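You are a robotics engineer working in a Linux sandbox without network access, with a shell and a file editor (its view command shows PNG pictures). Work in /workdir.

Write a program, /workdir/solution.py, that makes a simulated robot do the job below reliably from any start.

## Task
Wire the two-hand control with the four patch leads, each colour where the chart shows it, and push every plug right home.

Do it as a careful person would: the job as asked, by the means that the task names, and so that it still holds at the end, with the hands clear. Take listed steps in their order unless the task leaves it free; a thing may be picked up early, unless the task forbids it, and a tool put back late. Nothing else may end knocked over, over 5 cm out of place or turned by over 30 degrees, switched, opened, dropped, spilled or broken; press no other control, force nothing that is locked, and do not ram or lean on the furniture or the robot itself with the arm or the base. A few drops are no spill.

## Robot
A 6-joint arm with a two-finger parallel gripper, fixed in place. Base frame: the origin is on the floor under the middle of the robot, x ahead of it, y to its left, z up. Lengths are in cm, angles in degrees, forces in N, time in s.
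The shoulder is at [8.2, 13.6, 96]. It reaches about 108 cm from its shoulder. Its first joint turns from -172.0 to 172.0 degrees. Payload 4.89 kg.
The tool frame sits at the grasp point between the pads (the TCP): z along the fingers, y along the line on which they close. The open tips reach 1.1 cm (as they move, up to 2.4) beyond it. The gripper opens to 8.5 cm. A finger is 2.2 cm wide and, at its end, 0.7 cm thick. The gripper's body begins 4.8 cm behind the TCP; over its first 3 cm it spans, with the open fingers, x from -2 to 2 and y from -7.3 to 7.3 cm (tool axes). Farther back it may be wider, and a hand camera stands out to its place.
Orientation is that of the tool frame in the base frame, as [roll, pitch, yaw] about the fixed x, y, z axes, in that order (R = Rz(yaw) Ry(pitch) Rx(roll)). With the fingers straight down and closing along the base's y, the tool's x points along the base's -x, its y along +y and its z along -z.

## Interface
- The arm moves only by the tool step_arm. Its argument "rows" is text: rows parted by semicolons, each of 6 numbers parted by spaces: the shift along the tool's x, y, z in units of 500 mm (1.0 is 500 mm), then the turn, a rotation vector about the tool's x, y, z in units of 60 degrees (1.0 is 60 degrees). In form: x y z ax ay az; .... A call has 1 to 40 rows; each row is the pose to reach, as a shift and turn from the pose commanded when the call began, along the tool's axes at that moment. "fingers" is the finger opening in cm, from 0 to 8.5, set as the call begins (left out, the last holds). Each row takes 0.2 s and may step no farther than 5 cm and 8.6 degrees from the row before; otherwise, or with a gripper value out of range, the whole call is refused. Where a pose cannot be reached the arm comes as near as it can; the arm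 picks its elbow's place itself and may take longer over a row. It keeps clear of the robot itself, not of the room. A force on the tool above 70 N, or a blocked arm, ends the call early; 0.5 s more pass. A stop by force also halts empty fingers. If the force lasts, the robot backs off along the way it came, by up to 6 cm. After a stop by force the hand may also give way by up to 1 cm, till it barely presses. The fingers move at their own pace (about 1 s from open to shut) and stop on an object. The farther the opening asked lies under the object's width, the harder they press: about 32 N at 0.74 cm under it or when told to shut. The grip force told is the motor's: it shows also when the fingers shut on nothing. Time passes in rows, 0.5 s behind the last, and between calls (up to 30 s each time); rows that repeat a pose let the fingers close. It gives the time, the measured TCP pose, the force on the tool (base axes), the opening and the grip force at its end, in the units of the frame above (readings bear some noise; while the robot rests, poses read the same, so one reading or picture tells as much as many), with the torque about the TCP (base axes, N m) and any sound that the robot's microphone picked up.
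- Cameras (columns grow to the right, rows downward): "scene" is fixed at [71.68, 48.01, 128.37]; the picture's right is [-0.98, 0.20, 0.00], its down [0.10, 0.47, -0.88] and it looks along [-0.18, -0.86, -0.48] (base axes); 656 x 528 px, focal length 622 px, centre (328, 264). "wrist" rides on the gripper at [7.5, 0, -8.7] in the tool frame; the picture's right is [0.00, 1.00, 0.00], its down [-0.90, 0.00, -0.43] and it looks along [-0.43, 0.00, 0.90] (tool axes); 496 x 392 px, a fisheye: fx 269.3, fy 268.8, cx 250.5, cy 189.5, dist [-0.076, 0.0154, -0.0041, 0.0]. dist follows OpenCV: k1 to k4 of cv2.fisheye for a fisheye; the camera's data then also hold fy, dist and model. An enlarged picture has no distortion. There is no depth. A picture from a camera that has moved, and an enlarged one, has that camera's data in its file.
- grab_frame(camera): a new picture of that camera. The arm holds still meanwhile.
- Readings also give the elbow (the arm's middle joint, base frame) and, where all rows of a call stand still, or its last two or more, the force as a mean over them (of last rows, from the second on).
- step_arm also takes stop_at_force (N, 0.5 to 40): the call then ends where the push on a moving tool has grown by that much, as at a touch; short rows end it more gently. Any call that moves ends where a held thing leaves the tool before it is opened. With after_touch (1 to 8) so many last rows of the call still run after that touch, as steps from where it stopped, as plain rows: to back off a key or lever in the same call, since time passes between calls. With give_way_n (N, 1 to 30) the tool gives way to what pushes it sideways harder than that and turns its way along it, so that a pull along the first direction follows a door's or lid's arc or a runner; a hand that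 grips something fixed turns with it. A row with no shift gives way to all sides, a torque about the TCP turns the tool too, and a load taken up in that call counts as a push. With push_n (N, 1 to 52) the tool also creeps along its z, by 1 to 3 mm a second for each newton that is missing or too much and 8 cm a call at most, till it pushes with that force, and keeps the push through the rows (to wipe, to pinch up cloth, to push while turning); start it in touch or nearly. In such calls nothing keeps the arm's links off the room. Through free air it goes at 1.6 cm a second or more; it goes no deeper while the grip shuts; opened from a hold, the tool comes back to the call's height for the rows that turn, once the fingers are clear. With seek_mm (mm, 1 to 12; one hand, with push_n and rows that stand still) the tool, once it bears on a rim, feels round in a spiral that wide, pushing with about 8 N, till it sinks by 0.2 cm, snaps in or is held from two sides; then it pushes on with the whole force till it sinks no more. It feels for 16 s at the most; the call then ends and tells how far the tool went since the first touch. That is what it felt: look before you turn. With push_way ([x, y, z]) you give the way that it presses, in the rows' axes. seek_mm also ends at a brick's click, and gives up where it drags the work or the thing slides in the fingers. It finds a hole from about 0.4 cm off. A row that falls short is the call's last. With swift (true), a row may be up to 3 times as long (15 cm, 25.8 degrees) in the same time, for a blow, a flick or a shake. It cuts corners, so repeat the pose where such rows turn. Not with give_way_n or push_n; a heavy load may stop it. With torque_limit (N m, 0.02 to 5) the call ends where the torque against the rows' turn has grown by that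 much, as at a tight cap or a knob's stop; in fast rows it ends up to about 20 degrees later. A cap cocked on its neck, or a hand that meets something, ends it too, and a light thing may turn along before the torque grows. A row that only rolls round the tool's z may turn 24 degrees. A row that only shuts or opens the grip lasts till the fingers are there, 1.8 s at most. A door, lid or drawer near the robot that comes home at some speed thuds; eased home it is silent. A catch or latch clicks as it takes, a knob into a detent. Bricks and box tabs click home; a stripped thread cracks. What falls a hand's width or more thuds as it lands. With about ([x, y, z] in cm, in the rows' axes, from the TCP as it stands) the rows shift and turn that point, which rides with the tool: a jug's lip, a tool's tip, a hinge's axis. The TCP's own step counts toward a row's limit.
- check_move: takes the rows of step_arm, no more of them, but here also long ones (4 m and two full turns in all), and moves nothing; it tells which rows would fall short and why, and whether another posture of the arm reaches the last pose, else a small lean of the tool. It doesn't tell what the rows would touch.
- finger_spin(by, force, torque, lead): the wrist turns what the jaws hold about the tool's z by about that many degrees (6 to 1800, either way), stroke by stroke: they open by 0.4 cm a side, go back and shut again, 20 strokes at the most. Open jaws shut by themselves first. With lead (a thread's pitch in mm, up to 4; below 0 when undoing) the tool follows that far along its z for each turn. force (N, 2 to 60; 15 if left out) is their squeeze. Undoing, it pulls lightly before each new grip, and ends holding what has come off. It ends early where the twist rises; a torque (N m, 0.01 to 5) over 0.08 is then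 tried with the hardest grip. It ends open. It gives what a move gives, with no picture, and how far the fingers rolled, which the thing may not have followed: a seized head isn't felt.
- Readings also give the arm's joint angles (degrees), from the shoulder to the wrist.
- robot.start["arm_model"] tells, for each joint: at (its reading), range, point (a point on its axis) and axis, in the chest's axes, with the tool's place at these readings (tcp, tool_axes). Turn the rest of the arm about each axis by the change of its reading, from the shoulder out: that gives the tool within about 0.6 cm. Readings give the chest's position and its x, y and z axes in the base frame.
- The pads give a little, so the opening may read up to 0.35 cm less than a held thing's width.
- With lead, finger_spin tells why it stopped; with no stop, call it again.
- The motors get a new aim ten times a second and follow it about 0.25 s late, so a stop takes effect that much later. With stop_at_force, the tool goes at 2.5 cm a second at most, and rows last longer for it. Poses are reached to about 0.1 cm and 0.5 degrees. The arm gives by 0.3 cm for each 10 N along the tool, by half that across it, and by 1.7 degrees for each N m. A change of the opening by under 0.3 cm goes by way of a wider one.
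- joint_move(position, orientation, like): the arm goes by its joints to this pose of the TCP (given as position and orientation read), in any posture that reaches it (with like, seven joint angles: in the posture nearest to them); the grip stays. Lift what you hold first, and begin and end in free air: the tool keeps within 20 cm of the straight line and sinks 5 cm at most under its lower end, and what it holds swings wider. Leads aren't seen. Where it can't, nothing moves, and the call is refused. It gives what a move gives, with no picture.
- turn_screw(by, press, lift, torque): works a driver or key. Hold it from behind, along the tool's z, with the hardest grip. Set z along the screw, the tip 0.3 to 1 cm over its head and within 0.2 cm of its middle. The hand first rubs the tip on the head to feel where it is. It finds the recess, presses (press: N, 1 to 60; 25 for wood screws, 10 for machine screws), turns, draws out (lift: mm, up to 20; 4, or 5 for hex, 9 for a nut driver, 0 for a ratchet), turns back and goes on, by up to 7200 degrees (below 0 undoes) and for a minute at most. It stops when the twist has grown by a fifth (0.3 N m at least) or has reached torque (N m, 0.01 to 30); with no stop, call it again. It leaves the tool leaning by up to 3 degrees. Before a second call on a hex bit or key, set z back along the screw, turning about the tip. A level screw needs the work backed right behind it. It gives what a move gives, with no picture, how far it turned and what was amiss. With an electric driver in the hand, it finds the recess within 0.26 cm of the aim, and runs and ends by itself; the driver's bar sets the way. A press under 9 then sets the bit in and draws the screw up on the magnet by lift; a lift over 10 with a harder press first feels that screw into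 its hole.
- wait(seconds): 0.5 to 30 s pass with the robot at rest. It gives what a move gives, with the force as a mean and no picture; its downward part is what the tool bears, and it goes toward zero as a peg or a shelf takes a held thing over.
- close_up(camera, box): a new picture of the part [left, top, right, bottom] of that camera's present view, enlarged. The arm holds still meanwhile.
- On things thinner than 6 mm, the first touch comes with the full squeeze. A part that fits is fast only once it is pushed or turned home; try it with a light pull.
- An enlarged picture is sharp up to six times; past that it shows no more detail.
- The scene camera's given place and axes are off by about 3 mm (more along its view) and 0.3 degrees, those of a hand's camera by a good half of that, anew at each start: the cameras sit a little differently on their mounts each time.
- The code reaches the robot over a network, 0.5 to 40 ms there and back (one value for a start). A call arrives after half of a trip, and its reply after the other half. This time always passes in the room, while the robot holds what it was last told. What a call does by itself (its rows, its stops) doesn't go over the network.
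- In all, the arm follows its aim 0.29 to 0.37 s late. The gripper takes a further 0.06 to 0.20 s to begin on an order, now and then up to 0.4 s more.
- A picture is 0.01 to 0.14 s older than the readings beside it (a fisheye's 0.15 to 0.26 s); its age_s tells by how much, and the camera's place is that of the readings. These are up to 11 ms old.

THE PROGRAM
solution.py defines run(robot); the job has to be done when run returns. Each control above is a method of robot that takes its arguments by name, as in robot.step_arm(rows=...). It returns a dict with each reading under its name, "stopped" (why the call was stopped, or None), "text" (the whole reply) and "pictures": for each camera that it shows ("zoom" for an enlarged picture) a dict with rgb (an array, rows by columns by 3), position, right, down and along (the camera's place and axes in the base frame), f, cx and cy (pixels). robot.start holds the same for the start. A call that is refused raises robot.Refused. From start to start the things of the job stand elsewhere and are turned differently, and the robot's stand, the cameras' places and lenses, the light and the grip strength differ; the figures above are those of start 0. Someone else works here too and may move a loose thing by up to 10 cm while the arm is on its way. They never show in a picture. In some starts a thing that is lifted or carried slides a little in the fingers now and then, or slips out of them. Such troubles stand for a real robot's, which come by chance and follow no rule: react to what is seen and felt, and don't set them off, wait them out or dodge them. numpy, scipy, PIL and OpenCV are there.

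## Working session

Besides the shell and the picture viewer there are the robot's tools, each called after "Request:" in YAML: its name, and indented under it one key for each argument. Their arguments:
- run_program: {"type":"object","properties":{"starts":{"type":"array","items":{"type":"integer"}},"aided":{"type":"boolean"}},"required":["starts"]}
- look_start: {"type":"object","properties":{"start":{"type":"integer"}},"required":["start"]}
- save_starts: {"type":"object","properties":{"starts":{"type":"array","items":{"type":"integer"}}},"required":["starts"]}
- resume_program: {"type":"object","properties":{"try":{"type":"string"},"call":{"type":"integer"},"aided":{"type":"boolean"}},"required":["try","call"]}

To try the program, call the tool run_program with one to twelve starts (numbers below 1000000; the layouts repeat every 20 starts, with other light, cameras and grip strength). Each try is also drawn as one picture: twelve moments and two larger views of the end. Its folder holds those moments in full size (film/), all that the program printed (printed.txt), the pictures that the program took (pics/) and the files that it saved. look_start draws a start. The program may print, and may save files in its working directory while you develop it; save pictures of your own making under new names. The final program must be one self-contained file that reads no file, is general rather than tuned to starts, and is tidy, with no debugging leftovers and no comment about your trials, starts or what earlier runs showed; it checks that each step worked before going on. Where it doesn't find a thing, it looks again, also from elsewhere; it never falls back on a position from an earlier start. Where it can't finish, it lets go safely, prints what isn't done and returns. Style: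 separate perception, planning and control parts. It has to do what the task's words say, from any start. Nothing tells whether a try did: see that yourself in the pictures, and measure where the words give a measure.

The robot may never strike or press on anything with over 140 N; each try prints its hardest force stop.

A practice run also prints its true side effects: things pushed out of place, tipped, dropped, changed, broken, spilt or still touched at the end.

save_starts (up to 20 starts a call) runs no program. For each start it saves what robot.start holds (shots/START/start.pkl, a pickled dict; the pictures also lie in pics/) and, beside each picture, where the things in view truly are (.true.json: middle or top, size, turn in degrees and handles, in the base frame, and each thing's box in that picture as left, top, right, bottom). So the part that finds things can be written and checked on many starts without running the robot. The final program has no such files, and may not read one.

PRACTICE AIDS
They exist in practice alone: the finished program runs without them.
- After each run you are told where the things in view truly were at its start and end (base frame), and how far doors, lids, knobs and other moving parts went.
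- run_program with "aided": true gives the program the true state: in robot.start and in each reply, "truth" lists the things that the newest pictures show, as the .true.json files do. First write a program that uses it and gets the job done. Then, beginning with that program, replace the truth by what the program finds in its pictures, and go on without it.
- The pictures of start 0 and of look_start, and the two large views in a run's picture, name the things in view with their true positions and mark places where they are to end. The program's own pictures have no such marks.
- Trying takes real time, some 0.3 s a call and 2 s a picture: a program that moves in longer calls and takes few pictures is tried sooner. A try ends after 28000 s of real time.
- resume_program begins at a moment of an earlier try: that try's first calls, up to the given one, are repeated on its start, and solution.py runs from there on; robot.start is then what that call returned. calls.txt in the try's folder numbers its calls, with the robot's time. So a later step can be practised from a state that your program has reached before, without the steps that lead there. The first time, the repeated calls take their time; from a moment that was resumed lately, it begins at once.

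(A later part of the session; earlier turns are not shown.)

```bash
cd /workdir; cat src/4_control.py
```

```text
# ======================================================================================
# Control
# ======================================================================================

SNAG_FORCE = 5.0        # a lead that pulls harder than this is caught somewhere


class Setback(Exception):
    """A step did not work; the hand is to let go, and the step to be begun anew."""


class DeadEnd(Setback):
    """Beginning this step anew is of no use for now."""


class Arm:
    """Moves the hand along waypoints that are given in `frame`."""

    def __init__(self, robot):
        self.robot = robot
        self.frame = IDENTITY
        self.reading = robot.start
        self.path = []          # the poses of the last move

    @property
    def pose(self):
        axes = Rotation.from_euler("xyz", self.reading["orientation"], degrees=True).as_matrix()
        return self.frame.inverse() @ Pose(np.array(self.reading["position"], float), axes)

    @property
    def holds_plug(self):
        return abs(self.reading["grip_width"] - 2 * PLUG_RADIUS) < 0.35 and self.reading["finger_force"] > 5

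    def follow(self, waypoints, speed=20.0, rest=2, **options):
        """Go through the waypoints and rest for some rows; False if something stopped it."""
        poses = self.path = [self.pose]
        for goal in waypoints:
            last = poses[-1]
            steps = int(max(np.linalg.norm(goal.place - last.place) / (0.2 * speed),
                            np.linalg.norm(last.turn_to(goal)) / 8.0)) + 1
            poses += [last.towards(goal, k / steps) for k in range(1, steps + 1)]
        poses += rest * poses[-1:]
        for first in range(0, len(poses) - 1, 40):
            origin = poses[first]
            rows = (np.r_[origin.inverse()(pose.place) / 50, origin.turn_to(pose) / 60]
                    for pose in poses[first + 1:first + 41])
            self.reading = self.robot.step_arm(
                rows=";".join(" ".join(f"{value:.6f}" for value in row) for row in rows), **options)
            options.pop("fingers", None)
            if self.reading["stopped"]:
                return False
        return True

    def retrace(self, **options):
        """Go back along the last move, from where it was stopped."""
        reached = np.argmin([np.linalg.norm(pose.place - self.pose.place) for pose in self.path])
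        self.follow(self.path[max(reached - 1, 0)::-1], **options)

    def settle(self, goal):
        """Close what is left of the way to the goal."""
        for _ in range(3):
            if np.linalg.norm(goal.place - self.pose.place) > 0.05:
                self.follow([goal], speed=6, rest=1)

    def feel(self, shift, force, speed):
        """Shift the hand till it meets that force; True if it did."""
        return not self.follow([self.pose.shifted(shift)], speed, rest=0, stop_at_force=force)

    def set_fingers(self, opening):
        self.follow([self.pose], rest=1, fingers=round(float(opening), 2))

    def seek(self, way):
        """Let the hand feel round for the hole while it presses along `way`."""
        self.follow([self.pose], push_n=16, seek_mm=6,
                    push_way=[round(float(value), 3) for value in way @ self.pose.axes])


class Cameras:
    """Takes pictures and hands them out as views in the arm's frame."""

    def __init__(self, robot, arm):
        self.robot, self.arm = robot, arm
        self.lens = View(robot.start["pictures"]["wrist"], arm.pose)
        self.mount_error = IDENTITY

    def scene(self):
        return View(self.robot.grab_frame(camera="scene")["pictures"]["scene"], self.arm.frame)

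    def wrist(self):
        return self._from_hand(self.robot.grab_frame(camera="wrist")["pictures"]["wrist"])

    def close_up(self, points, margin):
        """An enlarged wrist picture of the points and of `margin` round them."""
        local = self.arm.pose.inverse()(points)
        pixels = self.lens.project(local)
        size = np.array(self.lens.rgb.shape[1::-1])
        spare = margin * self.lens.focal[0] / np.linalg.norm(local.mean(0) - self.lens.pose.place)
        half = np.clip(np.ptp(pixels, axis=0).max() / 2 + spare, 40, size.min() / 2 - 1)
        middle = np.clip((pixels.min(0) + pixels.max(0)) / 2, half, size - half)
        box = [int(value) for value in np.r_[middle - half, middle + half]]
        return self._from_hand(self.robot.close_up(camera="wrist", box=box)["pictures"]["zoom"])

    def _from_hand(self, picture):
        return View(picture, self.arm.frame, self.mount_error, self.arm.pose)


class Job:
    """The wiring job, step by step."""

    def __init__(self, robot):
        self.robot = robot
        self.arm = Arm(robot)
        self.cameras = Cameras(robot, self.arm)
        self.workplace = None
        self.wiring = {}        # colour: its two sockets
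        self.places = {}        # colour: where to look first for a loose plug
        self.home = set()       # sockets whose plug was seen to be right home
        self.snags = []         # plugs, as they lay, whose lead was caught when they were taken
        self.drawn_out = []     # a colour for each time that its lead was lifted whole
        self.overview = None    # the last view of the bench from above
        self.held = None        # the plug in the fingers, in the tool frame

    # ------------------------------------------------------------------ getting about

    def travel(self, goal, opening=OPENING):
        """Take the empty hand to the goal, over everything that is on the bench."""
        here = self.arm.pose
        lifted, above = (pose.shifted(max(TRAVEL_HEIGHT - pose.place[2], 0) * Z) for pose in (here, goal))
        if here.place[2] < TRAVEL_HEIGHT - 3:
            self.arm.follow([lifted], speed=12, rest=0)
        changed = abs(self.arm.reading["grip_width"] - opening) > 0.15
        fingers = {"fingers": round(float(opening), 2)} if changed else {}
        if not self.arm.follow([lifted] + self.workplace.route(lifted, above) + [goal], **fingers):
            reason = self.arm.reading["stopped"]
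            self.arm.retrace(speed=8)
            self.workplace.clearance += 1.5
            raise Setback(f"the arm was stopped on its way ({reason})")

    def let_go(self):
        """Set down what the hand holds, open it and draw it back."""
        self.held = None
        if self.arm.reading["finger_force"] > 5:
            if self.arm.reading["grip_width"] > 0.2:
                self.arm.feel((FINGER_REACH - self.arm.pose.place[2]) * Z, force=4, speed=2)
            self.arm.set_fingers(max(OPENING, min(self.arm.reading["grip_width"] + 0.8, 8.5)))
        if self.arm.pose.place[2] < TRAVEL_HEIGHT:
            self.arm.follow([self.arm.pose @ Pose(-3 * Z, np.eye(3))], speed=8, rest=0)

    # ------------------------------------------------------------------ taking bearings

    def set_frame(self, frame):
        self.arm.frame = frame
        self.workplace = Workplace(self.robot.start, frame, self.cameras.lens.pose.place)

    def views_of_the_room(self):
        yield from (View(picture) for picture in self.robot.start["pictures"].values())
        self.arm.follow([Pose(np.r_[self.arm.pose.place[:2], 116], self.arm.pose.axes)])
        for heading in (-40, -10, 20, 50):
            self.arm.follow([Pose(turn(heading * Z) @ [42, 0, 116], hand_axes(heading, 15))])
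            yield self.cameras.wrist()
            yield self.cameras.scene()

    def locate_panel(self):
        """Find the panel by its buttons, then exactly by its sockets."""
        for view in self.views_of_the_room():
            frame = find_panel(view)
            if frame is not None and self.measure_panel(frame):
                return
            self.arm.frame = IDENTITY
        raise Setback("the control panel was not found")

    def measure_panel(self, frame):
        """Refine the frame, and the hand camera's mount, from several views of the sockets."""
        self.set_frame(frame)
        sightings = []
        for eye, heading, pitch in (((-22, 0, 23), 0, 26), ((-17, 16, 20), -35, 30),
                                    ((-11, 6, 24), 0, 2), ((-11, -6, 24), 0, 2),
                                    ((-17, -16, 20), 35, 30)):
            self.travel(self.workplace.camera_pose(eye, heading, pitch))
            aim = eye[1] - eye[0] * np.tan(np.radians(heading))
            sightings += find_sockets(self.cameras.close_up(SOCKETS[abs(SOCKETS[:, 1] - aim) < 17], 3), 2.0)
        if len(sightings) < 14:
            return False
        correction, mount_error, agreeing = calibrate(sightings)
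        if agreeing < 0.8 * len(sightings):
            return False
        self.set_frame(frame @ correction)
        self.cameras.mount_error = mount_error
        return True

    def views_of_the_chart(self):
        for eye, pitch in (((-12, 0, 40), 36), ((-10, 12, 38), 36), ((-10, -12, 38), 36), ((-20, 0, 32), 48)):
            self.travel(self.workplace.camera_pose(eye, 0, pitch))
            yield self.cameras.wrist()
            yield self.cameras.scene()

    def study_chart(self):
        for view in self.views_of_the_chart():
            chart = read_chart(view)
            if chart is not None:
                colours, dots = chart
                self.wiring = {name: [k for k, c in enumerate(colours) if c == name] for name in COLOURS}
                self.workplace.place_chart(dots)
                print("The chart shows, from left to right:", ", ".join(colours))
                return
        raise Setback("the chart could not be read")

    # ------------------------------------------------------------------ finding plugs

    def survey(self, spot, colours):
        """What looks like loose plugs of these colours from above the spot, as (merit, plug)."""
        pose = self.workplace.survey_pose(spot)
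        if pose is None:
            return []
        self.travel(pose)
        view = self.overview = self.cameras.wrist()
        grid, maps = top_view(view, np.r_[spot[:2], PLUG_RADIUS], 24, self.workplace.seated)
        return [(merit, plug) for colour in colours for merit, plug in spot_plugs(grid, maps[colour], colour)
                if self.workplace.is_open_bench(plug.middle, view.pose.place)]

    def find_leads(self):
        for spot in STATIONS[:5]:
            missing = [colour for colour in COLOURS if colour not in self.places]
            for merit, plug in self.survey(spot, missing) if missing else []:
                if merit > PLAIN_MERIT:
                    self.places.setdefault(plug.colour, plug.middle)

    def search(self, colour, count):
        """Look from one place after another; yields lists of up to `count` likely plugs.

        Those that show plainly come as they are seen, the doubtful ones at the end.
        """
        expected = self.places.get(colour, STATIONS[4])[:2]
        doubtful, looks = [], 0
        for spot in [expected] + sorted(STATIONS, key=lambda s: np.linalg.norm(s - expected)):
            seen = self.survey(spot, [colour])
            if seen and seen[0][0] > PLAIN_MERIT - 0.07:
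                all_plain = sum(merit > PLAIN_MERIT for merit, _ in seen) >= count
                if np.linalg.norm(seen[0][1].middle[:2] - spot) > (16 if all_plain else 5):
                    seen = self.survey(seen[0][1].middle, [colour]) or seen
            doubtful += seen
            if seen and seen[0][0] > PLAIN_MERIT:
                yield [plug for merit, plug in seen[:count] if merit > PLAIN_MERIT - 0.07]
                looks += 1
                if looks == 3:
                    break
        for plug in distinct_plugs(doubtful)[:4]:
            yield [plug]

    def examine(self, guess):
        """The plug's exact pose and the best grasp for it, or None."""
        poses = self.workplace.stereo_poses(guess)
        if poses is None:
            return None
        views = []
        for pose in poses:
            self.travel(pose)
            views.append(self.cameras.close_up(guess.at([-4.0, 1.0]), 4.0))
        plug = measure_loose_plug(views, guess, self.workplace.seated)
        grasp = plug and plan_grasp(plug, Clutter(views), self.workplace)
        if grasp is None:
            return None
        grasp.cost += AWKWARD * sum(snag.colour == plug.colour and np.linalg.norm(snag.middle - plug.middle) < 4
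                                    for snag in self.snags)
        return plug, grasp

    def choose(self, colour):
        """The plug of this colour to take next, its grasp and its socket, or None."""
        sockets = [k for k in self.wiring[colour] if k not in self.workplace.seated]
        for guesses in self.search(colour, len(sockets)):
            choices = []
            for guess, number in plan_first_end(guesses, sockets, self.workplace.seated):
                found = self.examine(guess)
                if found:
                    choices.append((*found, number))
                    if found[1].cost < 5:
                        break
            if choices:
                return min(choices, key=lambda choice: choice[1].cost)
        return None

    # ------------------------------------------------------------------ handling a plug

    def look_at_hold(self, also=(), touch=None):
        """See anew how the plug lies in the fingers; gives the view."""
        if not self.arm.holds_plug:
            raise Setback("the plug is not in the fingers")
        view = self.cameras.close_up([*self.arm.pose(self.held.at([-5.0, PIN_LENGTH])), *also], 0.8)
        seen = measure_held_plug(view, self.held, touch)
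        if seen is None:
            raise Setback("the plug does not lie properly in the fingers")
        self.held = seen
        return view

    def pick_up(self, plug, grasp):
        self.travel(grasp.hover, grasp.opening)
        self.arm.settle(grasp.hover)
        if self.arm.feel(grasp.pose.place - self.arm.pose.place, force=6, speed=2) \
                and np.linalg.norm(grasp.pose.place - self.arm.pose.place) > 0.4:
            raise Setback("the fingers met something beside the plug")
        self.arm.set_fingers(0)
        lying = plug.carried(self.arm.pose.inverse())
        axis = unit(lying.axis * [1, 0, 1])
        self.held = Plug(plug.colour, lying.middle * [1, 0, 1] - GRIP_PLACE * axis, axis)
        self.look_at_hold()

    def carry(self, waypoints):
        """Take the held plug along the waypoints; if its lead is caught, put it back."""
        lying = self.held.carried(self.arm.pose)
        arrived = self.arm.follow(waypoints, speed=10, stop_at_force=SNAG_FORCE)
        self.places[lying.colour] = self.arm.pose.place - 3 * X
        if not self.arm.holds_plug:
            raise Setback("the plug slipped out of the fingers")
        if not arrived:
            self.snags.append(lying)
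            self.places[lying.colour] = lying.middle
            self.arm.retrace(speed=12, stop_at_force=2 * SNAG_FORCE)
            self.let_go()
            raise Setback("something held the lead back")

    def lay_down(self):
        """Put the held plug where it can be taken again with a good grip."""
        anchor = next((SOCKETS[k] for k in self.wiring[self.held.colour] if k in self.workplace.seated), None)
        goal = plan_lay_down(self.held, self.arm.pose, self.overview, self.workplace, anchor)
        if goal is not None:
            self.carry(plan_carry(self.arm.pose, goal.shifted(1.5 * Z), self.workplace, trailing=False))
        self.let_go()

    def press_in(self):
        """Press the pin ahead till it goes no deeper; True unless it stayed on the face."""
        depth = self.arm.pose(self.held.tip)[0]
        for force in (12, 15, 18, 18):
            self.arm.feel((PIN_LENGTH - depth + 0.55) * X, force, speed=0.7)
            before, depth = depth, self.arm.pose(self.held.tip)[0]
            if not self.arm.holds_plug or not max(0.3, before + 0.06) < depth < PIN_LENGTH + 0.2:
                break
        return depth > 0.8

    def insert(self, number):
        """From the stand-off, line the pin up with the socket and push it in."""
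        touch = None
        for attempt in range(4):
            view = self.look_at_hold(also=[SOCKETS[number]], touch=touch)
            seen = find_socket(view, SOCKETS[number], 0.3, between_fingers=True)
            socket = SOCKETS[number] if seen is None else seen
            if not is_fit_to_insert(self.held, socket, self.workplace):
                raise Setback("the plug has slid in the fingers")
            for gap in (1.4, 0.8, 0.4):
                self.arm.follow([pose_at_socket(self.held, socket, gap)], speed=6, rest=1)
            if attempt >= 2:
                self.arm.seek(X)
            if self.press_in() or not self.arm.holds_plug:
                return
            touch = self.arm.pose
            self.arm.follow([touch.shifted(-STAND_OFF * X)], speed=5)
        raise Setback("the pin did not find the socket")

    def release(self):
        self.held = None
        self.arm.set_fingers(OPENING)

    def inspect(self, number, colour):
        """The plug in this socket as seen from above."""
        socket = SOCKETS[number]
        for back, aside in ((3.5, 0), (6, 4), (6, -4)):
            self.travel(self.workplace.camera_pose(socket + [-back, aside, 21], 0, -18))
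            plug = measure_seated_plug(self.cameras.close_up([socket - 6 * X, socket], 1.2), colour, socket)
            if plug is not None:
                return plug
        self.workplace.seated.discard(number)
        self.places[colour] = socket - 8 * X
        raise Setback(f"no plug is seen in socket {number + 1}")

    def regrip(self, plug):
        """Take hold of a plug that sticks in its socket."""
        pose = Pose(plug.at(GRIP_PLACE - 0.2) + (FINGER_REACH - 0.6) * Z, hand_axes())
        self.travel(pose.shifted(3 * Z))
        self.arm.feel(pose.place - self.arm.pose.place, force=6, speed=2)
        self.arm.set_fingers(0)
        if not self.arm.holds_plug:
            self.release()
            raise Setback("the fingers did not get hold of the plug in its socket")
        self.held = plug.carried(self.arm.pose.inverse())

    def confirm(self, number, colour):
        """See that the plug is right home, and push it on if it is not."""
        self.home.discard(number)
        self.workplace.seated.add(number)
        for allowance in (0.08, 0.12, 0.15):
            plug = self.inspect(number, colour)
            if plug.front[0] > -allowance:
                self.home.add(number)
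                return
            self.regrip(plug)
            self.press_in()
            self.release()

    # ------------------------------------------------------------------ the job

    def seat(self, number):
        colour = self.held.colour
        self.insert(number)
        self.release()
        self.confirm(number, colour)

    def draw_out(self, number, colour):
        """Free a lead's loose end: unplug the other, lift the whole lead and plug it in again."""
        self.drawn_out.append(colour)
        self.regrip(self.inspect(number, colour))
        self.home.discard(number)
        self.workplace.seated.discard(number)
        self.arm.follow([pose_at_socket(self.held, SOCKETS[number], STAND_OFF)], speed=1.5, stop_at_force=20)
        if not self.arm.holds_plug or self.arm.pose(self.held.tip)[0] > -1:
            self.release()
            self.confirm(number, colour)
            return
        self.look_at_hold()
        outer = max(self.wiring[colour], key=lambda k: abs(SOCKETS[k, 1]))
        goal = pose_at_socket(self.held, SOCKETS[outer], STAND_OFF)
        waypoints = plan_draw_out(self.arm.pose, goal)
        self.carry(waypoints)
        self.seat(outer)
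        self.places[colour] = waypoints[3].place

    def plug_one_end(self, colour):
        anchors = [k for k in self.wiring[colour] if k in self.workplace.seated]
        choice = self.choose(colour)
        if anchors and self.drawn_out.count(colour) < 3 and (choice is None or choice[1].cost >= AWKWARD):
            self.draw_out(anchors[0], colour)
            return
        if choice is None:
            raise DeadEnd("no loose plug was found where the hand can take it")
        plug, grasp, number = choice
        self.places[colour] = plug.middle
        self.pick_up(plug, grasp)
        if not is_fit_to_insert(self.held, SOCKETS[number], self.workplace):
            self.lay_down()
            return
        goal = pose_at_socket(self.held, SOCKETS[number], STAND_OFF)
        self.carry(plan_carry(self.arm.pose, goal, self.workplace, trailing=not anchors))
        self.seat(number)
        self.places[colour] = np.array([-7.0, 0.4 * goal.place[1] + 0.6 * plug.middle[1]])

    def attempt(self, step, colour, *arguments):
        """Do one step for a lead, and free the hand after a setback; False at a dead end."""
        try:
            step(*arguments, colour)
        except (Setback, self.robot.Refused) as trouble:
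            print(f"Lead {colour}: {trouble}.")
            lifted = self.held is not None and self.arm.pose(self.held.middle)[2] > 2.5
            with contextlib.suppress(Setback, self.robot.Refused):
                if lifted and self.arm.holds_plug:
                    self.lay_down()
            self.let_go()
            return not isinstance(trouble, DeadEnd)
        return True

    def wire(self):
        self.locate_panel()
        self.study_chart()
        self.find_leads()
        order = order_of_leads(self.wiring, self.places)
        for _ in range(3):
            for colour in order:
                for _ in range(8):
                    if self.workplace.seated.issuperset(self.wiring[colour]) \
                            or not self.attempt(self.plug_one_end, colour):
                        break
            for number in sorted(self.workplace.seated):
                self.attempt(self.confirm, next(c for c in order if number in self.wiring[c]), number)
            if len(self.home) == len(SOCKETS):
                return

    def stand_clear(self):
        self.let_go()
        if self.arm.frame is not IDENTITY:
            self.travel(Pose(np.array([-14.0, 0.0, 28.0]), hand_axes()))


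def run(robot):
    job = Job(robot)
    for step in (job.wire, job.stand_clear):
        try:
            step()
        except (Setback, robot.Refused) as trouble:
            print(f"Stopped: {trouble}.")
    missing = [number + 1 for number in range(len(SOCKETS)) if number not in job.home]
    print(f"Not done: no plug is right home in sockets {missing}, counted from the left." if missing
          else "All eight plugs are right home.")
```

```bash
cd /workdir; cat src/2_perception.py
```

```text
# ======================================================================================
# Perception
# ======================================================================================

class View:
    """A picture with its camera model; `tool` is the hand's pose if the camera rides on it."""

    def __init__(self, picture, frame=IDENTITY, mount_error=IDENTITY, tool=None):
        left, _, right = np.linalg.svd(
            np.column_stack([picture["right"], picture["down"], picture["along"]]))
        told = Pose(np.array(picture["position"], float), left @ right)
        self.pose = frame.inverse() @ told @ mount_error
        self.rgb = np.asarray(picture["rgb"], np.float32)
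        self.focal = np.array([picture["f"], picture.get("fy", picture["f"])], float)
        self.centre = np.array([picture["cx"], picture["cy"]], float) - 0.5
        self.fisheye = np.array(picture["dist"], float) if picture.get("model") == "fisheye" else None
        self.tool = tool

    def _stretch(self, angle):
        return np.polyval(np.r_[self.fisheye[::-1], 1.0], angle ** 2)

    def project(self, points, pose=None):
        local = (pose or self.pose).inverse()(points)
        side, depth = local[..., :2], local[..., 2:]
        if self.fisheye is None:
            return side / np.maximum(depth, 1e-3) * self.focal + self.centre
        angle = np.arctan2(np.linalg.norm(side, axis=-1, keepdims=True), depth)
        angle = np.minimum(angle, 1.5)
        return unit(side) * angle * self._stretch(angle) * self.focal + self.centre

    def ray(self, pixels):
        side = (np.asarray(pixels, float) - self.centre) / self.focal
        radius = np.linalg.norm(side, axis=-1, keepdims=True)
        angle = np.arctan(radius)
        if self.fisheye is not None:
            for _ in range(15):
                angle = np.minimum(radius / self._stretch(angle), 1.5)
        return np.concatenate([unit(side) * np.sin(angle), np.cos(angle)], -1) @ self.pose.axes.T

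    def at_height(self, points, height):
        """Slide points along their lines of sight to the given height."""
        rays = points - self.pose.place
        return self.pose.place + rays * (height - self.pose.place[2]) / rays[..., 2:]

    def shows(self, points):
        """Which points lie within the picture and are not hidden by the hand."""
        pixels = self.project(points)
        shown = np.all((pixels > 1) & (pixels < np.array(self.rgb.shape[1::-1]) - 2), -1)
        if self.fisheye is not None:
            shown &= np.linalg.norm((pixels - self.centre) / self.focal, axis=-1) < 0.93
        if self.tool is not None:
            to_tool = self.tool.inverse()
            eye = to_tool(self.pose.place)
            rays = to_tool(points) - eye
            passing = eye + rays * (1.4 - eye[0]) / np.minimum(rays[..., :1], -1e-3)
            half_width = OPENING / 2 + np.interp(passing[..., 2], [-4.5, -1.0, 2.6], [7.5, 2.8, 1.6])
            shown &= (passing[..., 2] > 2.6) | (np.abs(passing[..., 1]) > half_width)
        return shown

    def in_line_with(self, points, box):
        """Which points have a line of sight that meets the box, before or behind them."""
        rays = points - self.pose.place + 1e-9
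        low, high = (box[0] - self.pose.place) / rays, (box[1] - self.pose.place) / rays
        return np.minimum(low, high).max(-1) < np.maximum(low, high).min(-1)


def sample(image, pixels):
    """Bilinear lookup at a two-dimensional array of (column, row) pairs."""
    return cv2.remap(image, pixels.astype(np.float32), None, cv2.INTER_LINEAR,
                     borderMode=cv2.BORDER_REPLICATE)


def ramp(value, low, high):
    return np.clip((value - low) / (high - low), 0, 1)


def ring_mean(image, inner, outer):
    """Mean over a ring (radii in pixels) round each pixel."""
    span = np.arange(-int(outer), int(outer) + 1)
    radius = np.hypot(*np.meshgrid(span, span))
    kernel = ((radius >= inner) & (radius <= outer)).astype(np.float32)
    return cv2.filter2D(image.astype(np.float32), -1, kernel / kernel.sum())


def plane_grid(origin, first, second, half_first, half_second, step):
    """Points of a rectangle in space; rows run along `first`, columns along `second`."""
    rows = np.arange(-half_first, half_first + step / 2, step)
    columns = np.arange(-half_second, half_second + step / 2, step)
    return origin + rows[:, None, None] * first + columns[None, :, None] * second


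def hues(rgb):
    """How strongly each pixel is red, yellow and blue, in grey levels."""
    red, green, blue = np.moveaxis(rgb, -1, 0)
    return {"red": red - np.maximum(green, blue) - np.maximum(green - blue, 0),
            "yellow": np.minimum(red, green) - blue,
            "blue": blue - np.maximum(red, green)}


def colour_maps(rgb, ground):
    """For each lead colour a map from 0 to 1; `ground` is the brightness of the backdrop."""
    bright = rgb.max(-1)
    maps = {name: ramp(hue / (bright + 12), 0.18, 0.32) for name, hue in hues(rgb).items()}
    maps["black"] = ramp(bright / (ground + 1), 0.62, 0.48) * (1 - np.max(list(maps.values()), 0))
    return maps


def find_edges(image, pixels, normals, reach):
    """Steepest fall of the image along each normal: its offset in pixels, and its size."""
    offsets = np.arange(-reach - 3, reach + 3.1, 0.5)
    profiles = sample(image, pixels[:, None] + offsets[None, :, None] * normals[:, None])
    fall = -ndimage.gaussian_filter1d(profiles, 2.0, axis=1, order=1, mode="nearest")
    peaks = (fall[:, 1:-1] >= fall[:, :-2]) & (fall[:, 1:-1] > fall[:, 2:])
    merit = fall[:, 1:-1] * peaks * np.exp(-0.5 * (offsets[1:-1] / reach) ** 2)
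    rows, best = np.arange(len(pixels)), merit.argmax(1) + 1
    before, top, after = fall[rows, best - 1], fall[rows, best], fall[rows, best + 1]
    fine = np.clip(0.5 * (after - before) / np.maximum(2 * top - before - after, 1e-9), -1, 1)
    return offsets[best] + 0.5 * fine, 8 * top * peaks[rows, best - 1]


# ---------------------------------------------------------------------------- the panel

def find_panel(view):
    """Rough panel frame from the two green buttons in a view in the base frame, or None."""
    red, green, blue = np.moveaxis(cv2.GaussianBlur(view.rgb, (0, 0), 0.8), -1, 0)
    mask = ((2 * green - red - blue) / (green + 15) > 0.48) & (green > 1.1 * np.maximum(red, blue))
    count, labels, stats, middles = cv2.connectedComponentsWithStats(mask.astype(np.uint8))
    blobs = []
    for label in range(1, count):
        if 12 <= stats[label, cv2.CC_STAT_AREA] <= 3000:
            ray = view.ray(middles[label])
            spread = view.ray(np.argwhere(labels == label)[:, ::-1]) - ray
            if ray[2] < -0.05:
                blobs.append((ray / -ray[2], 2 * np.sqrt(np.linalg.eigvalsh(np.cov(spread.T))[-1])))
    best, best_misfit = None, 0.35
    for pair in itertools.combinations(blobs, 2):
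        drop = BUTTON_SPAN / np.linalg.norm(pair[0][0] - pair[1][0])
        misfit = max(abs(np.log(drop * np.linalg.norm(ray) * size / BUTTON_RADIUS))
                     for ray, size in pair)
        first, second = (view.pose.place + drop * ray for ray, _ in pair)
        if misfit < best_misfit and 55 < first[2] < 105:
            best, best_misfit = (first, second), misfit
    if best is None:
        return None
    middle, inward = np.mean(best, 0), np.cross(best[0] - best[1], Z)
    axes = turn(bearing(inward * np.sign(inward @ middle)) * Z)
    return Pose(middle - axes @ BUTTONS_MIDDLE, axes)


def find_socket(view, guess, reach, between_fingers=False):
    """Middle of the socket disc within `reach` of the guess, on the face's plane, or None."""
    if not (between_fingers or view.shows(guess)):
        return None
    step = 0.05
    shade = -np.log(view.rgb.min(-1) + 25)
    grid = plane_grid(guess, Z, Y, reach + 1.2, reach + 1.2, step)
    flat = sample(shade, view.project(grid))
    merit = ring_mean(flat, 0.4 / step, 0.68 / step) - ring_mean(flat, 0.8 / step, 1.05 / step)
    merit[np.linalg.norm(grid - guess, axis=-1) > reach] = -1
    middle = grid[np.unravel_index(merit.argmax(), merit.shape)]
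    angles = np.linspace(0, 2 * np.pi, 40, endpoint=False)
    spokes = np.outer(np.cos(angles), Y) + np.outer(np.sin(angles), Z)
    design = np.column_stack([spokes[:, 1:], np.ones(len(angles))])
    for _ in range(2):
        rim = view.project(middle + SOCKET_RADIUS * spokes)
        outward = (view.project(middle + (SOCKET_RADIUS + 0.01) * spokes) - rim) / 0.01
        scale = np.linalg.norm(outward, axis=1)
        offsets, sizes = find_edges(shade, rim, unit(outward), 0.12 * scale.mean())
        fit = least_squares(lambda p: design @ p - offsets / scale, np.zeros(3),
                            loss="cauchy", f_scale=0.02)
        middle = middle + np.r_[0, fit.x[:2]]
    agreeing = (np.abs(fit.fun) < 0.04) & (sizes > 0.15)
    return middle if agreeing.mean() > 0.85 and abs(fit.x[2]) < 0.08 else None


def find_sockets(view, reach):
    """Sightings (view, socket number, pixel) of all the sockets that the view shows."""
    found = ((number, find_socket(view, socket, reach)) for number, socket in enumerate(SOCKETS))
    return [(view, number, view.project(middle)) for number, middle in found if middle is not None]


def calibrate(sightings):
    """Corrections of the panel frame and of the camera's mount, and how many sightings agree."""
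    def corrections(p):
        return Pose(p[:3], turn(p[3] * Z)), Pose(p[4:7], turn(p[7:]))

    def misfits(p):
        panel, mount = corrections(p)
        return np.array([(view.project(panel(SOCKETS[number]), view.pose @ mount) - pixel) / view.focal
                         * np.linalg.norm(SOCKETS[number] - view.pose.place)
                         for view, number, pixel in sightings])

    state = np.zeros(10)
    for loss in ("soft_l1", "cauchy"):
        state = least_squares(lambda p: np.r_[misfits(p).ravel() / 0.02, p[4:] / 0.2], state,
                              loss=loss, f_scale=2).x
    return (*corrections(state), int(np.sum(np.linalg.norm(misfits(state), axis=1) < 0.08)))


# ---------------------------------------------------------------------------- the chart

def read_chart(view):
    """The colours of the chart's eight dots from left to right and their places, or None."""
    step = 0.1
    grid = plane_grid(np.array([CHART_BEHIND, 0, CHART_DOT_HEIGHT]), turn(CHART_LEAN * Y) @ Z, Y,
                      18, 55, step)
    rgb = cv2.GaussianBlur(sample(view.rgb, view.project(grid)), (0, 0), 0.7)
    darkest = rgb.min(-1)
    paper = cv2.morphologyEx(darkest, cv2.MORPH_CLOSE, np.ones((35, 35), np.uint8))
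    ink = ramp(darkest / (paper + 1), 0.75, 0.5) * view.shows(grid)
    radius = CHART_DOT_RADIUS / step
    core = ring_mean(ink, 0, 0.75 * radius)
    merit = core + 0.5 * ring_mean(ink, 0, 1.2 * radius) - ring_mean(ink, 1.45 * radius, 1.9 * radius)
    peaks = (merit == ndimage.maximum_filter(merit, int(3 * radius))) & (core > 0.85) & (merit > 0.85)
    dots = sorted(map(tuple, np.argwhere(peaks)), key=lambda dot: -dot[1])
    tints = {name: ring_mean(hue / (rgb.max(-1) + 12), 0, 0.5 * radius)
             for name, hue in hues(rgb).items()}
    tints["black"] = np.full(core.shape, 0.2)
    places = np.array(dots, float)
    for first, last in itertools.combinations(range(len(dots)), 2):
        way = unit(places[last] - places[first])
        aside = np.abs((places - places[first]) @ [way[1], -way[0]])
        row = [dots[k] for k in range(first, last + 1) if aside[k] < 0.5 * radius]
        if len(row) != len(SOCKETS):
            continue
        gaps = np.diff(np.array(row) @ way)
        colours = [max(COLOURS, key=lambda name: tints[name][dot]) for dot in row]
        if gaps.max() < 1.6 * gaps.min() and sorted(colours) == sorted(2 * COLOURS):
            return colours, view.at_height(np.array([grid[dot] for dot in row]), CHART_DOT_HEIGHT)
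    return None


# ---------------------------------------------------------------------------- the plugs

PLAIN_MERIT = 0.84      # shapes of less merit may be a half-hidden plug, or no plug at all


def top_view(view, middle, half_size, seated):
    """Colour maps on a level grid round `middle`, without the panel and its seated plugs."""
    grid = plane_grid(middle, X, Y, half_size, half_size, 0.1)
    rgb = sample(cv2.GaussianBlur(view.rgb, (0, 0), 0.6), view.project(grid))
    usable = view.shows(grid)
    for box in [PANEL, PANEL_FITTINGS] + [SOCKETS[k] + [[-3.8, -0.7, -0.4], [0, 0.7, 0.4]]
                                          for k in seated]:
        usable &= ~view.in_line_with(grid, box)
    ground = cv2.morphologyEx(cv2.blur(rgb[..., 1], (3, 3)), cv2.MORPH_CLOSE, np.ones((55, 55), np.uint8))
    return grid, {name: (share * usable).astype(np.float32)
                  for name, share in colour_maps(rgb, ground).items()}


def spot_plugs(grid, share, colour):
    """Plug shapes in one colour map of a top view, as (merit, plug), the best first."""
    step = grid[1, 0, 0] - grid[0, 0, 0]
    seeds = np.argwhere((ring_mean(share, 0, 0.45 / step) > 0.6) & (ring_mean(share, 0, 1.8 / step) < 0.85))
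    seeds = seeds[seeds.sum(1) % 2 == 0]
    seeds = seeds[::len(seeds) // 6000 + 1]
    if not len(seeds):
        return []
    headings = np.radians(np.arange(0, 360, 5))

    def patch(alongs, asides):
        along, aside = (v.ravel() / step for v in np.meshgrid(np.subtract(alongs, GRIP_PLACE), asides))
        return np.array([sample(share, seeds[:, None, ::-1] + np.column_stack(
            [along * np.sin(h) + aside * np.cos(h), along * np.cos(h) - aside * np.sin(h)])).mean(1)
            for h in headings])

    body = patch(np.linspace(-3.2, -0.2, 9), [-0.42, 0, 0.42])
    boot = patch(np.linspace(-5.2, -3.7, 5), [-0.08, 0.08])
    flanks = patch(np.linspace(-3.0, 0.0, 6), [-1.05, 1.05])
    neck = patch([-5.0, -4.6, -4.2], [-0.6, 0.6])
    ahead = patch([0.6, 1.0, 1.4], [-0.4, 0, 0.4])
    merit = (body + 0.4 * boot - 0.7 * flanks - 0.4 * neck - 0.6 * ahead) / 1.4
    found = []
    while merit.max() > 0.62:
        heading, seed = np.unravel_index(merit.argmax(), merit.shape)
        axis = np.array([np.cos(headings[heading]), np.sin(headings[heading]), 0])
        found.append((float(merit.max()), Plug(colour, grid[tuple(seeds[seed])] - GRIP_PLACE * axis, axis)))
        apart = (seeds - seeds[seed]) * step
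        merit[:, (np.abs(apart @ axis[:2]) < 3) & (np.abs(apart @ [-axis[1], axis[0]]) < 0.9)] = 0
    return found


def distinct_plugs(sightings):
    """One plug for each place among these (merit, plug) pairs, the best first."""
    plugs = []
    for _, plug in sorted(sightings, key=lambda sighting: -sighting[0]):
        if all(np.linalg.norm(plug.middle - other.middle) > 3 for other in plugs):
            plugs.append(plug)
    return plugs


def plug_outline(plug, eye, without=None):
    """Points of the plug's outline as seen from `eye`, and the outline's direction there.

    Each direction runs so that the plug lies on the same hand of it.
    """
    offset = eye - plug.front
    ahead = offset @ plug.axis
    near = unit(offset - ahead * plug.axis)
    side = np.cross(plug.axis, near)
    parts = []
    for name, ((start, start_radius), (end, end_radius), count) in PLUG_SIDES.items():
        slope = (end_radius - start_radius) / (end - start)
        cosine = np.clip((start_radius + slope * (ahead - start)) / (offset @ near), -0.95, 0.95)
        for sign in (1, -1):
            spoke = cosine * near + sign * np.sqrt(1 - cosine ** 2) * side
            parts.append((name, plug.at(np.linspace(start, end, count))
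                          + np.outer(np.linspace(start_radius, end_radius, count), spoke),
                          np.tile(sign * (plug.axis + slope * spoke), (count, 1))))
    for name, (place, radius, facing, angles) in PLUG_RIMS.items():
        angles = np.radians(np.r_[angles, np.negative(angles)])[:, None]
        crown = near * facing * np.sign(place - ahead)
        parts.append((name, plug.at(place) + radius * (np.cos(angles) * crown + np.sin(angles) * side),
                      facing * (np.sin(angles) * crown - np.cos(angles) * side)))
    _, points, directions = zip(*(part for part in parts if part[0] != without))
    return np.concatenate(points), np.concatenate(directions)


def plug_contrast(view, colour):
    """An image that falls by about 1 from a plug of this colour to what is round it."""
    rgb = cv2.GaussianBlur(view.rgb, (0, 0), 1.0)
    if colour == "black":
        return -np.log(rgb.max(-1) + 20) * np.float32(1.6)
    return np.sqrt(np.maximum(hues(rgb)[colour], 0) + 12) / np.float32(4)


def has_its_colour(view, plug):
    rgb = sample(view.rgb, view.project(plug.at(np.linspace(-4.4, -2.8, 17)))[None])[0]
    tints = {name: np.median(hue / (rgb.max(-1) + 12)) for name, hue in hues(rgb).items()}
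    tints["black"] = 0.24
    return max(tints, key=tints.get) == plug.colour


def fit_plug(views, guess, slack, without=None):
    """Fit the plug's outline, less the part named in `without`, to the edges in the views.

    `slack(plug)` gives the misfits, in standard deviations, with what else is known of
    it.  Returns the plug and the share of its outline that lies on edges.
    """
    contrasts = [plug_contrast(view, guess.colour) for view in views]
    across = unit(np.cross(guess.axis, views[0].pose.place - guess.front))
    upward = np.cross(across, guess.axis)

    def posed(p):
        axis = unit(guess.axis + p[3] * across + p[4] * upward)
        return Plug(guess.colour, guess.middle + p[:3] - GRIP_PLACE * axis, axis)

    def edges_in(view, contrast, plug, reach):
        points, directions = plug_outline(plug, view.pose.place, without)
        pixels = view.project(points)
        normals = unit(view.project(points + 0.01 * directions) - pixels)[:, ::-1] * [-1, 1]
        scale = view.focal[0] / (view.pose.inverse()(plug.middle)[2])
        offsets, sizes = find_edges(contrast, pixels, normals, np.clip(reach * scale, 1, 150))
        return view, pixels + offsets[:, None] * normals, normals / scale, ramp(sizes, 0.12, 0.4)

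    def gaps(p, edges):
        plug = posed(p)
        return np.concatenate([
            np.sum((view.project(plug_outline(plug, view.pose.place, without)[0]) - found) * normals, 1) + p[5]
            for view, found, normals, _ in edges])

    state = np.zeros(6)
    for reach in (0.4, 0.2, 0.1, 0.06):
        edges = [edges_in(view, contrast, posed(state), reach) for view, contrast in zip(views, contrasts)]
        weights = np.concatenate([edge[3] for edge in edges])

        def misfits(p):
            gap = gaps(p, edges)
            softened = gap / np.sqrt(1 + (gap / (0.4 * reach)) ** 2)
            return np.r_[weights * softened / max(0.02, 0.15 * reach), slack(posed(p)), p[5] / 0.03]

        state = least_squares(misfits, state, method="lm", max_nfev=120).x
    share = np.mean((np.abs(gaps(state, edges)) < 0.05) & (weights > 0))
    return posed(state), float(share * any(has_its_colour(view, posed(state)) for view in views))


def near_to(guess, place, angle):
    """Slack for `fit_plug`: near the guess; `place` may differ for x, y and z."""
    return lambda plug: np.r_[(plug.middle - guess.middle) / place,
                              (plug.axis - guess.axis) / np.radians(angle)]


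def best_fit(fits, least, enough):
    """The plug of the best of these fits, or None; stops at one whose share is `enough`."""
    best = None
    for plug, share in fits:
        if share > least:
            best, least = plug, share
        if share >= enough:
            break
    return best


def cross_sightings(views, plugs):
    """The plug in space whose level images in two views are given."""
    eyes = [view.pose.place for view in views]
    normals = [unit(np.cross(plug.front - eye, plug.axis)) for plug, eye in zip(plugs, eyes)]
    axis = unit(np.cross(*normals))
    axis *= np.sign(axis @ plugs[0].axis)
    rays = [unit(plug.middle - eye) for plug, eye in zip(plugs, eyes)]
    lengths = np.linalg.lstsq(np.column_stack([rays[0], -rays[1]]), eyes[1] - eyes[0], rcond=None)[0]
    middle = np.mean([eye + length * ray for eye, length, ray in zip(eyes, lengths, rays)], 0)
    if axis @ plugs[0].axis < 0.6:
        axis = plugs[0].axis
    return Plug(plugs[0].colour, middle - GRIP_PLACE * axis, axis)


def measure_loose_plug(views, guess, seated):
    """Exact pose of the loose plug near the guess from two close views, or None."""
    sightings = []
    for view in views:
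        grid, maps = top_view(view, guess.middle, 8, seated)
        sightings.append([plug for _, plug in spot_plugs(grid, maps[guess.colour], guess.colour)[:2]])
    starts = [cross_sightings(views, pair) for pair in itertools.product(*sightings)
              if pair[0].axis @ pair[1].axis > 0.6]
    starts.sort(key=lambda plug: np.linalg.norm(plug.middle - guess.middle))

    def fit(start):
        near = near_to(start, 2.0, 30)
        plug, share = fit_plug(views, start, lambda plug: np.r_[
            near(plug), np.minimum(plug.at([-3.2, 0.0])[:, 2] - PLUG_RADIUS + 0.02, 0) / 0.01])
        return plug, share * all(np.linalg.norm(plug.front - SOCKETS[k]) > 0.8 for k in seated)

    return best_fit((fit(start) for start in starts + sightings[0] + sightings[1] + [guess]
                     if -0.5 < start.middle[2] < 12), least=0.58, enough=0.8)


def measure_held_plug(view, held, touch=None):
    """The plug between the fingers, in the tool frame, or None.

    `held` is how it last lay, and `touch` a pose of the hand in which its tip met the face.
    """
    to_tool = view.tool.inverse()

    def fit(slide, swing):
        axis = turn(swing * Y) @ held.axis
        start = Plug(held.colour, held.middle + (slide - GRIP_PLACE) * axis, axis)
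        near = near_to(start, np.array([0.3, 0.1, 0.05]), np.array([10, 2, 10]))

        def slack(plug):
            plug = plug.carried(to_tool)
            return np.r_[near(plug), 0 if touch is None else touch(plug.tip)[0] / 0.05]

        plug, share = fit_plug([view], start.carried(view.tool), slack, without="body")
        return plug.carried(to_tool), share - 0.05 * (slide != 0 or swing != 0)

    return best_fit(itertools.starmap(fit, itertools.product((0, -0.7, 0.7), (0, -16, 16, -32, 32))),
                    least=0.55, enough=0.85)


def measure_seated_plug(view, colour, socket):
    """The plug that sticks in the socket, however deep, or None."""
    def fit(short):
        start = Plug(colour, socket - short * X, X)
        return fit_plug([view], start, near_to(start, np.array([1.0, 0.1, 0.03]), 2), without="front")

    return best_fit(map(fit, (0, 0.5, 1.0, 1.5)), least=0.65, enough=0.9)


class Clutter:
    """Tells which points may be taken up by something: those that no view shows as bare."""

    def __init__(self, views):
        self.views = views
        self.masks = [self._covered(view) for view in views]

    @staticmethod
    def _covered(view):
        rgb = cv2.GaussianBlur(view.rgb, (0, 0), 1.5)
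        tint = (rgb + 8) / (rgb + 8).sum(-1, keepdims=True)
        greenish = (tint[..., 1] > 0.345) & (tint[..., 1] > tint[..., 0] + 0.02)
        bench = greenish if greenish.any() else ~greenish
        ground = np.median(rgb[bench][:, 1])
        leads = np.max(list(colour_maps(rgb, 0.85 * ground).values()), 0) > 0.5
        foreign = np.linalg.norm(tint - np.median(tint[bench], 0), axis=-1) > 0.045
        return np.dstack([leads | foreign, leads]).astype(np.float32)

    def fills(self, points):
        filled, seen = np.ones(len(points), bool), np.zeros(len(points), bool)
        for view, mask in zip(self.views, self.masks):
            anything, leads = sample(mask, view.project(points)[None])[0].T > 0.5
            shown = view.shows(points)
            filled &= np.where(view.in_line_with(points, PANEL), leads, anything) | ~shown
            seen |= shown
        return filled & seen
```

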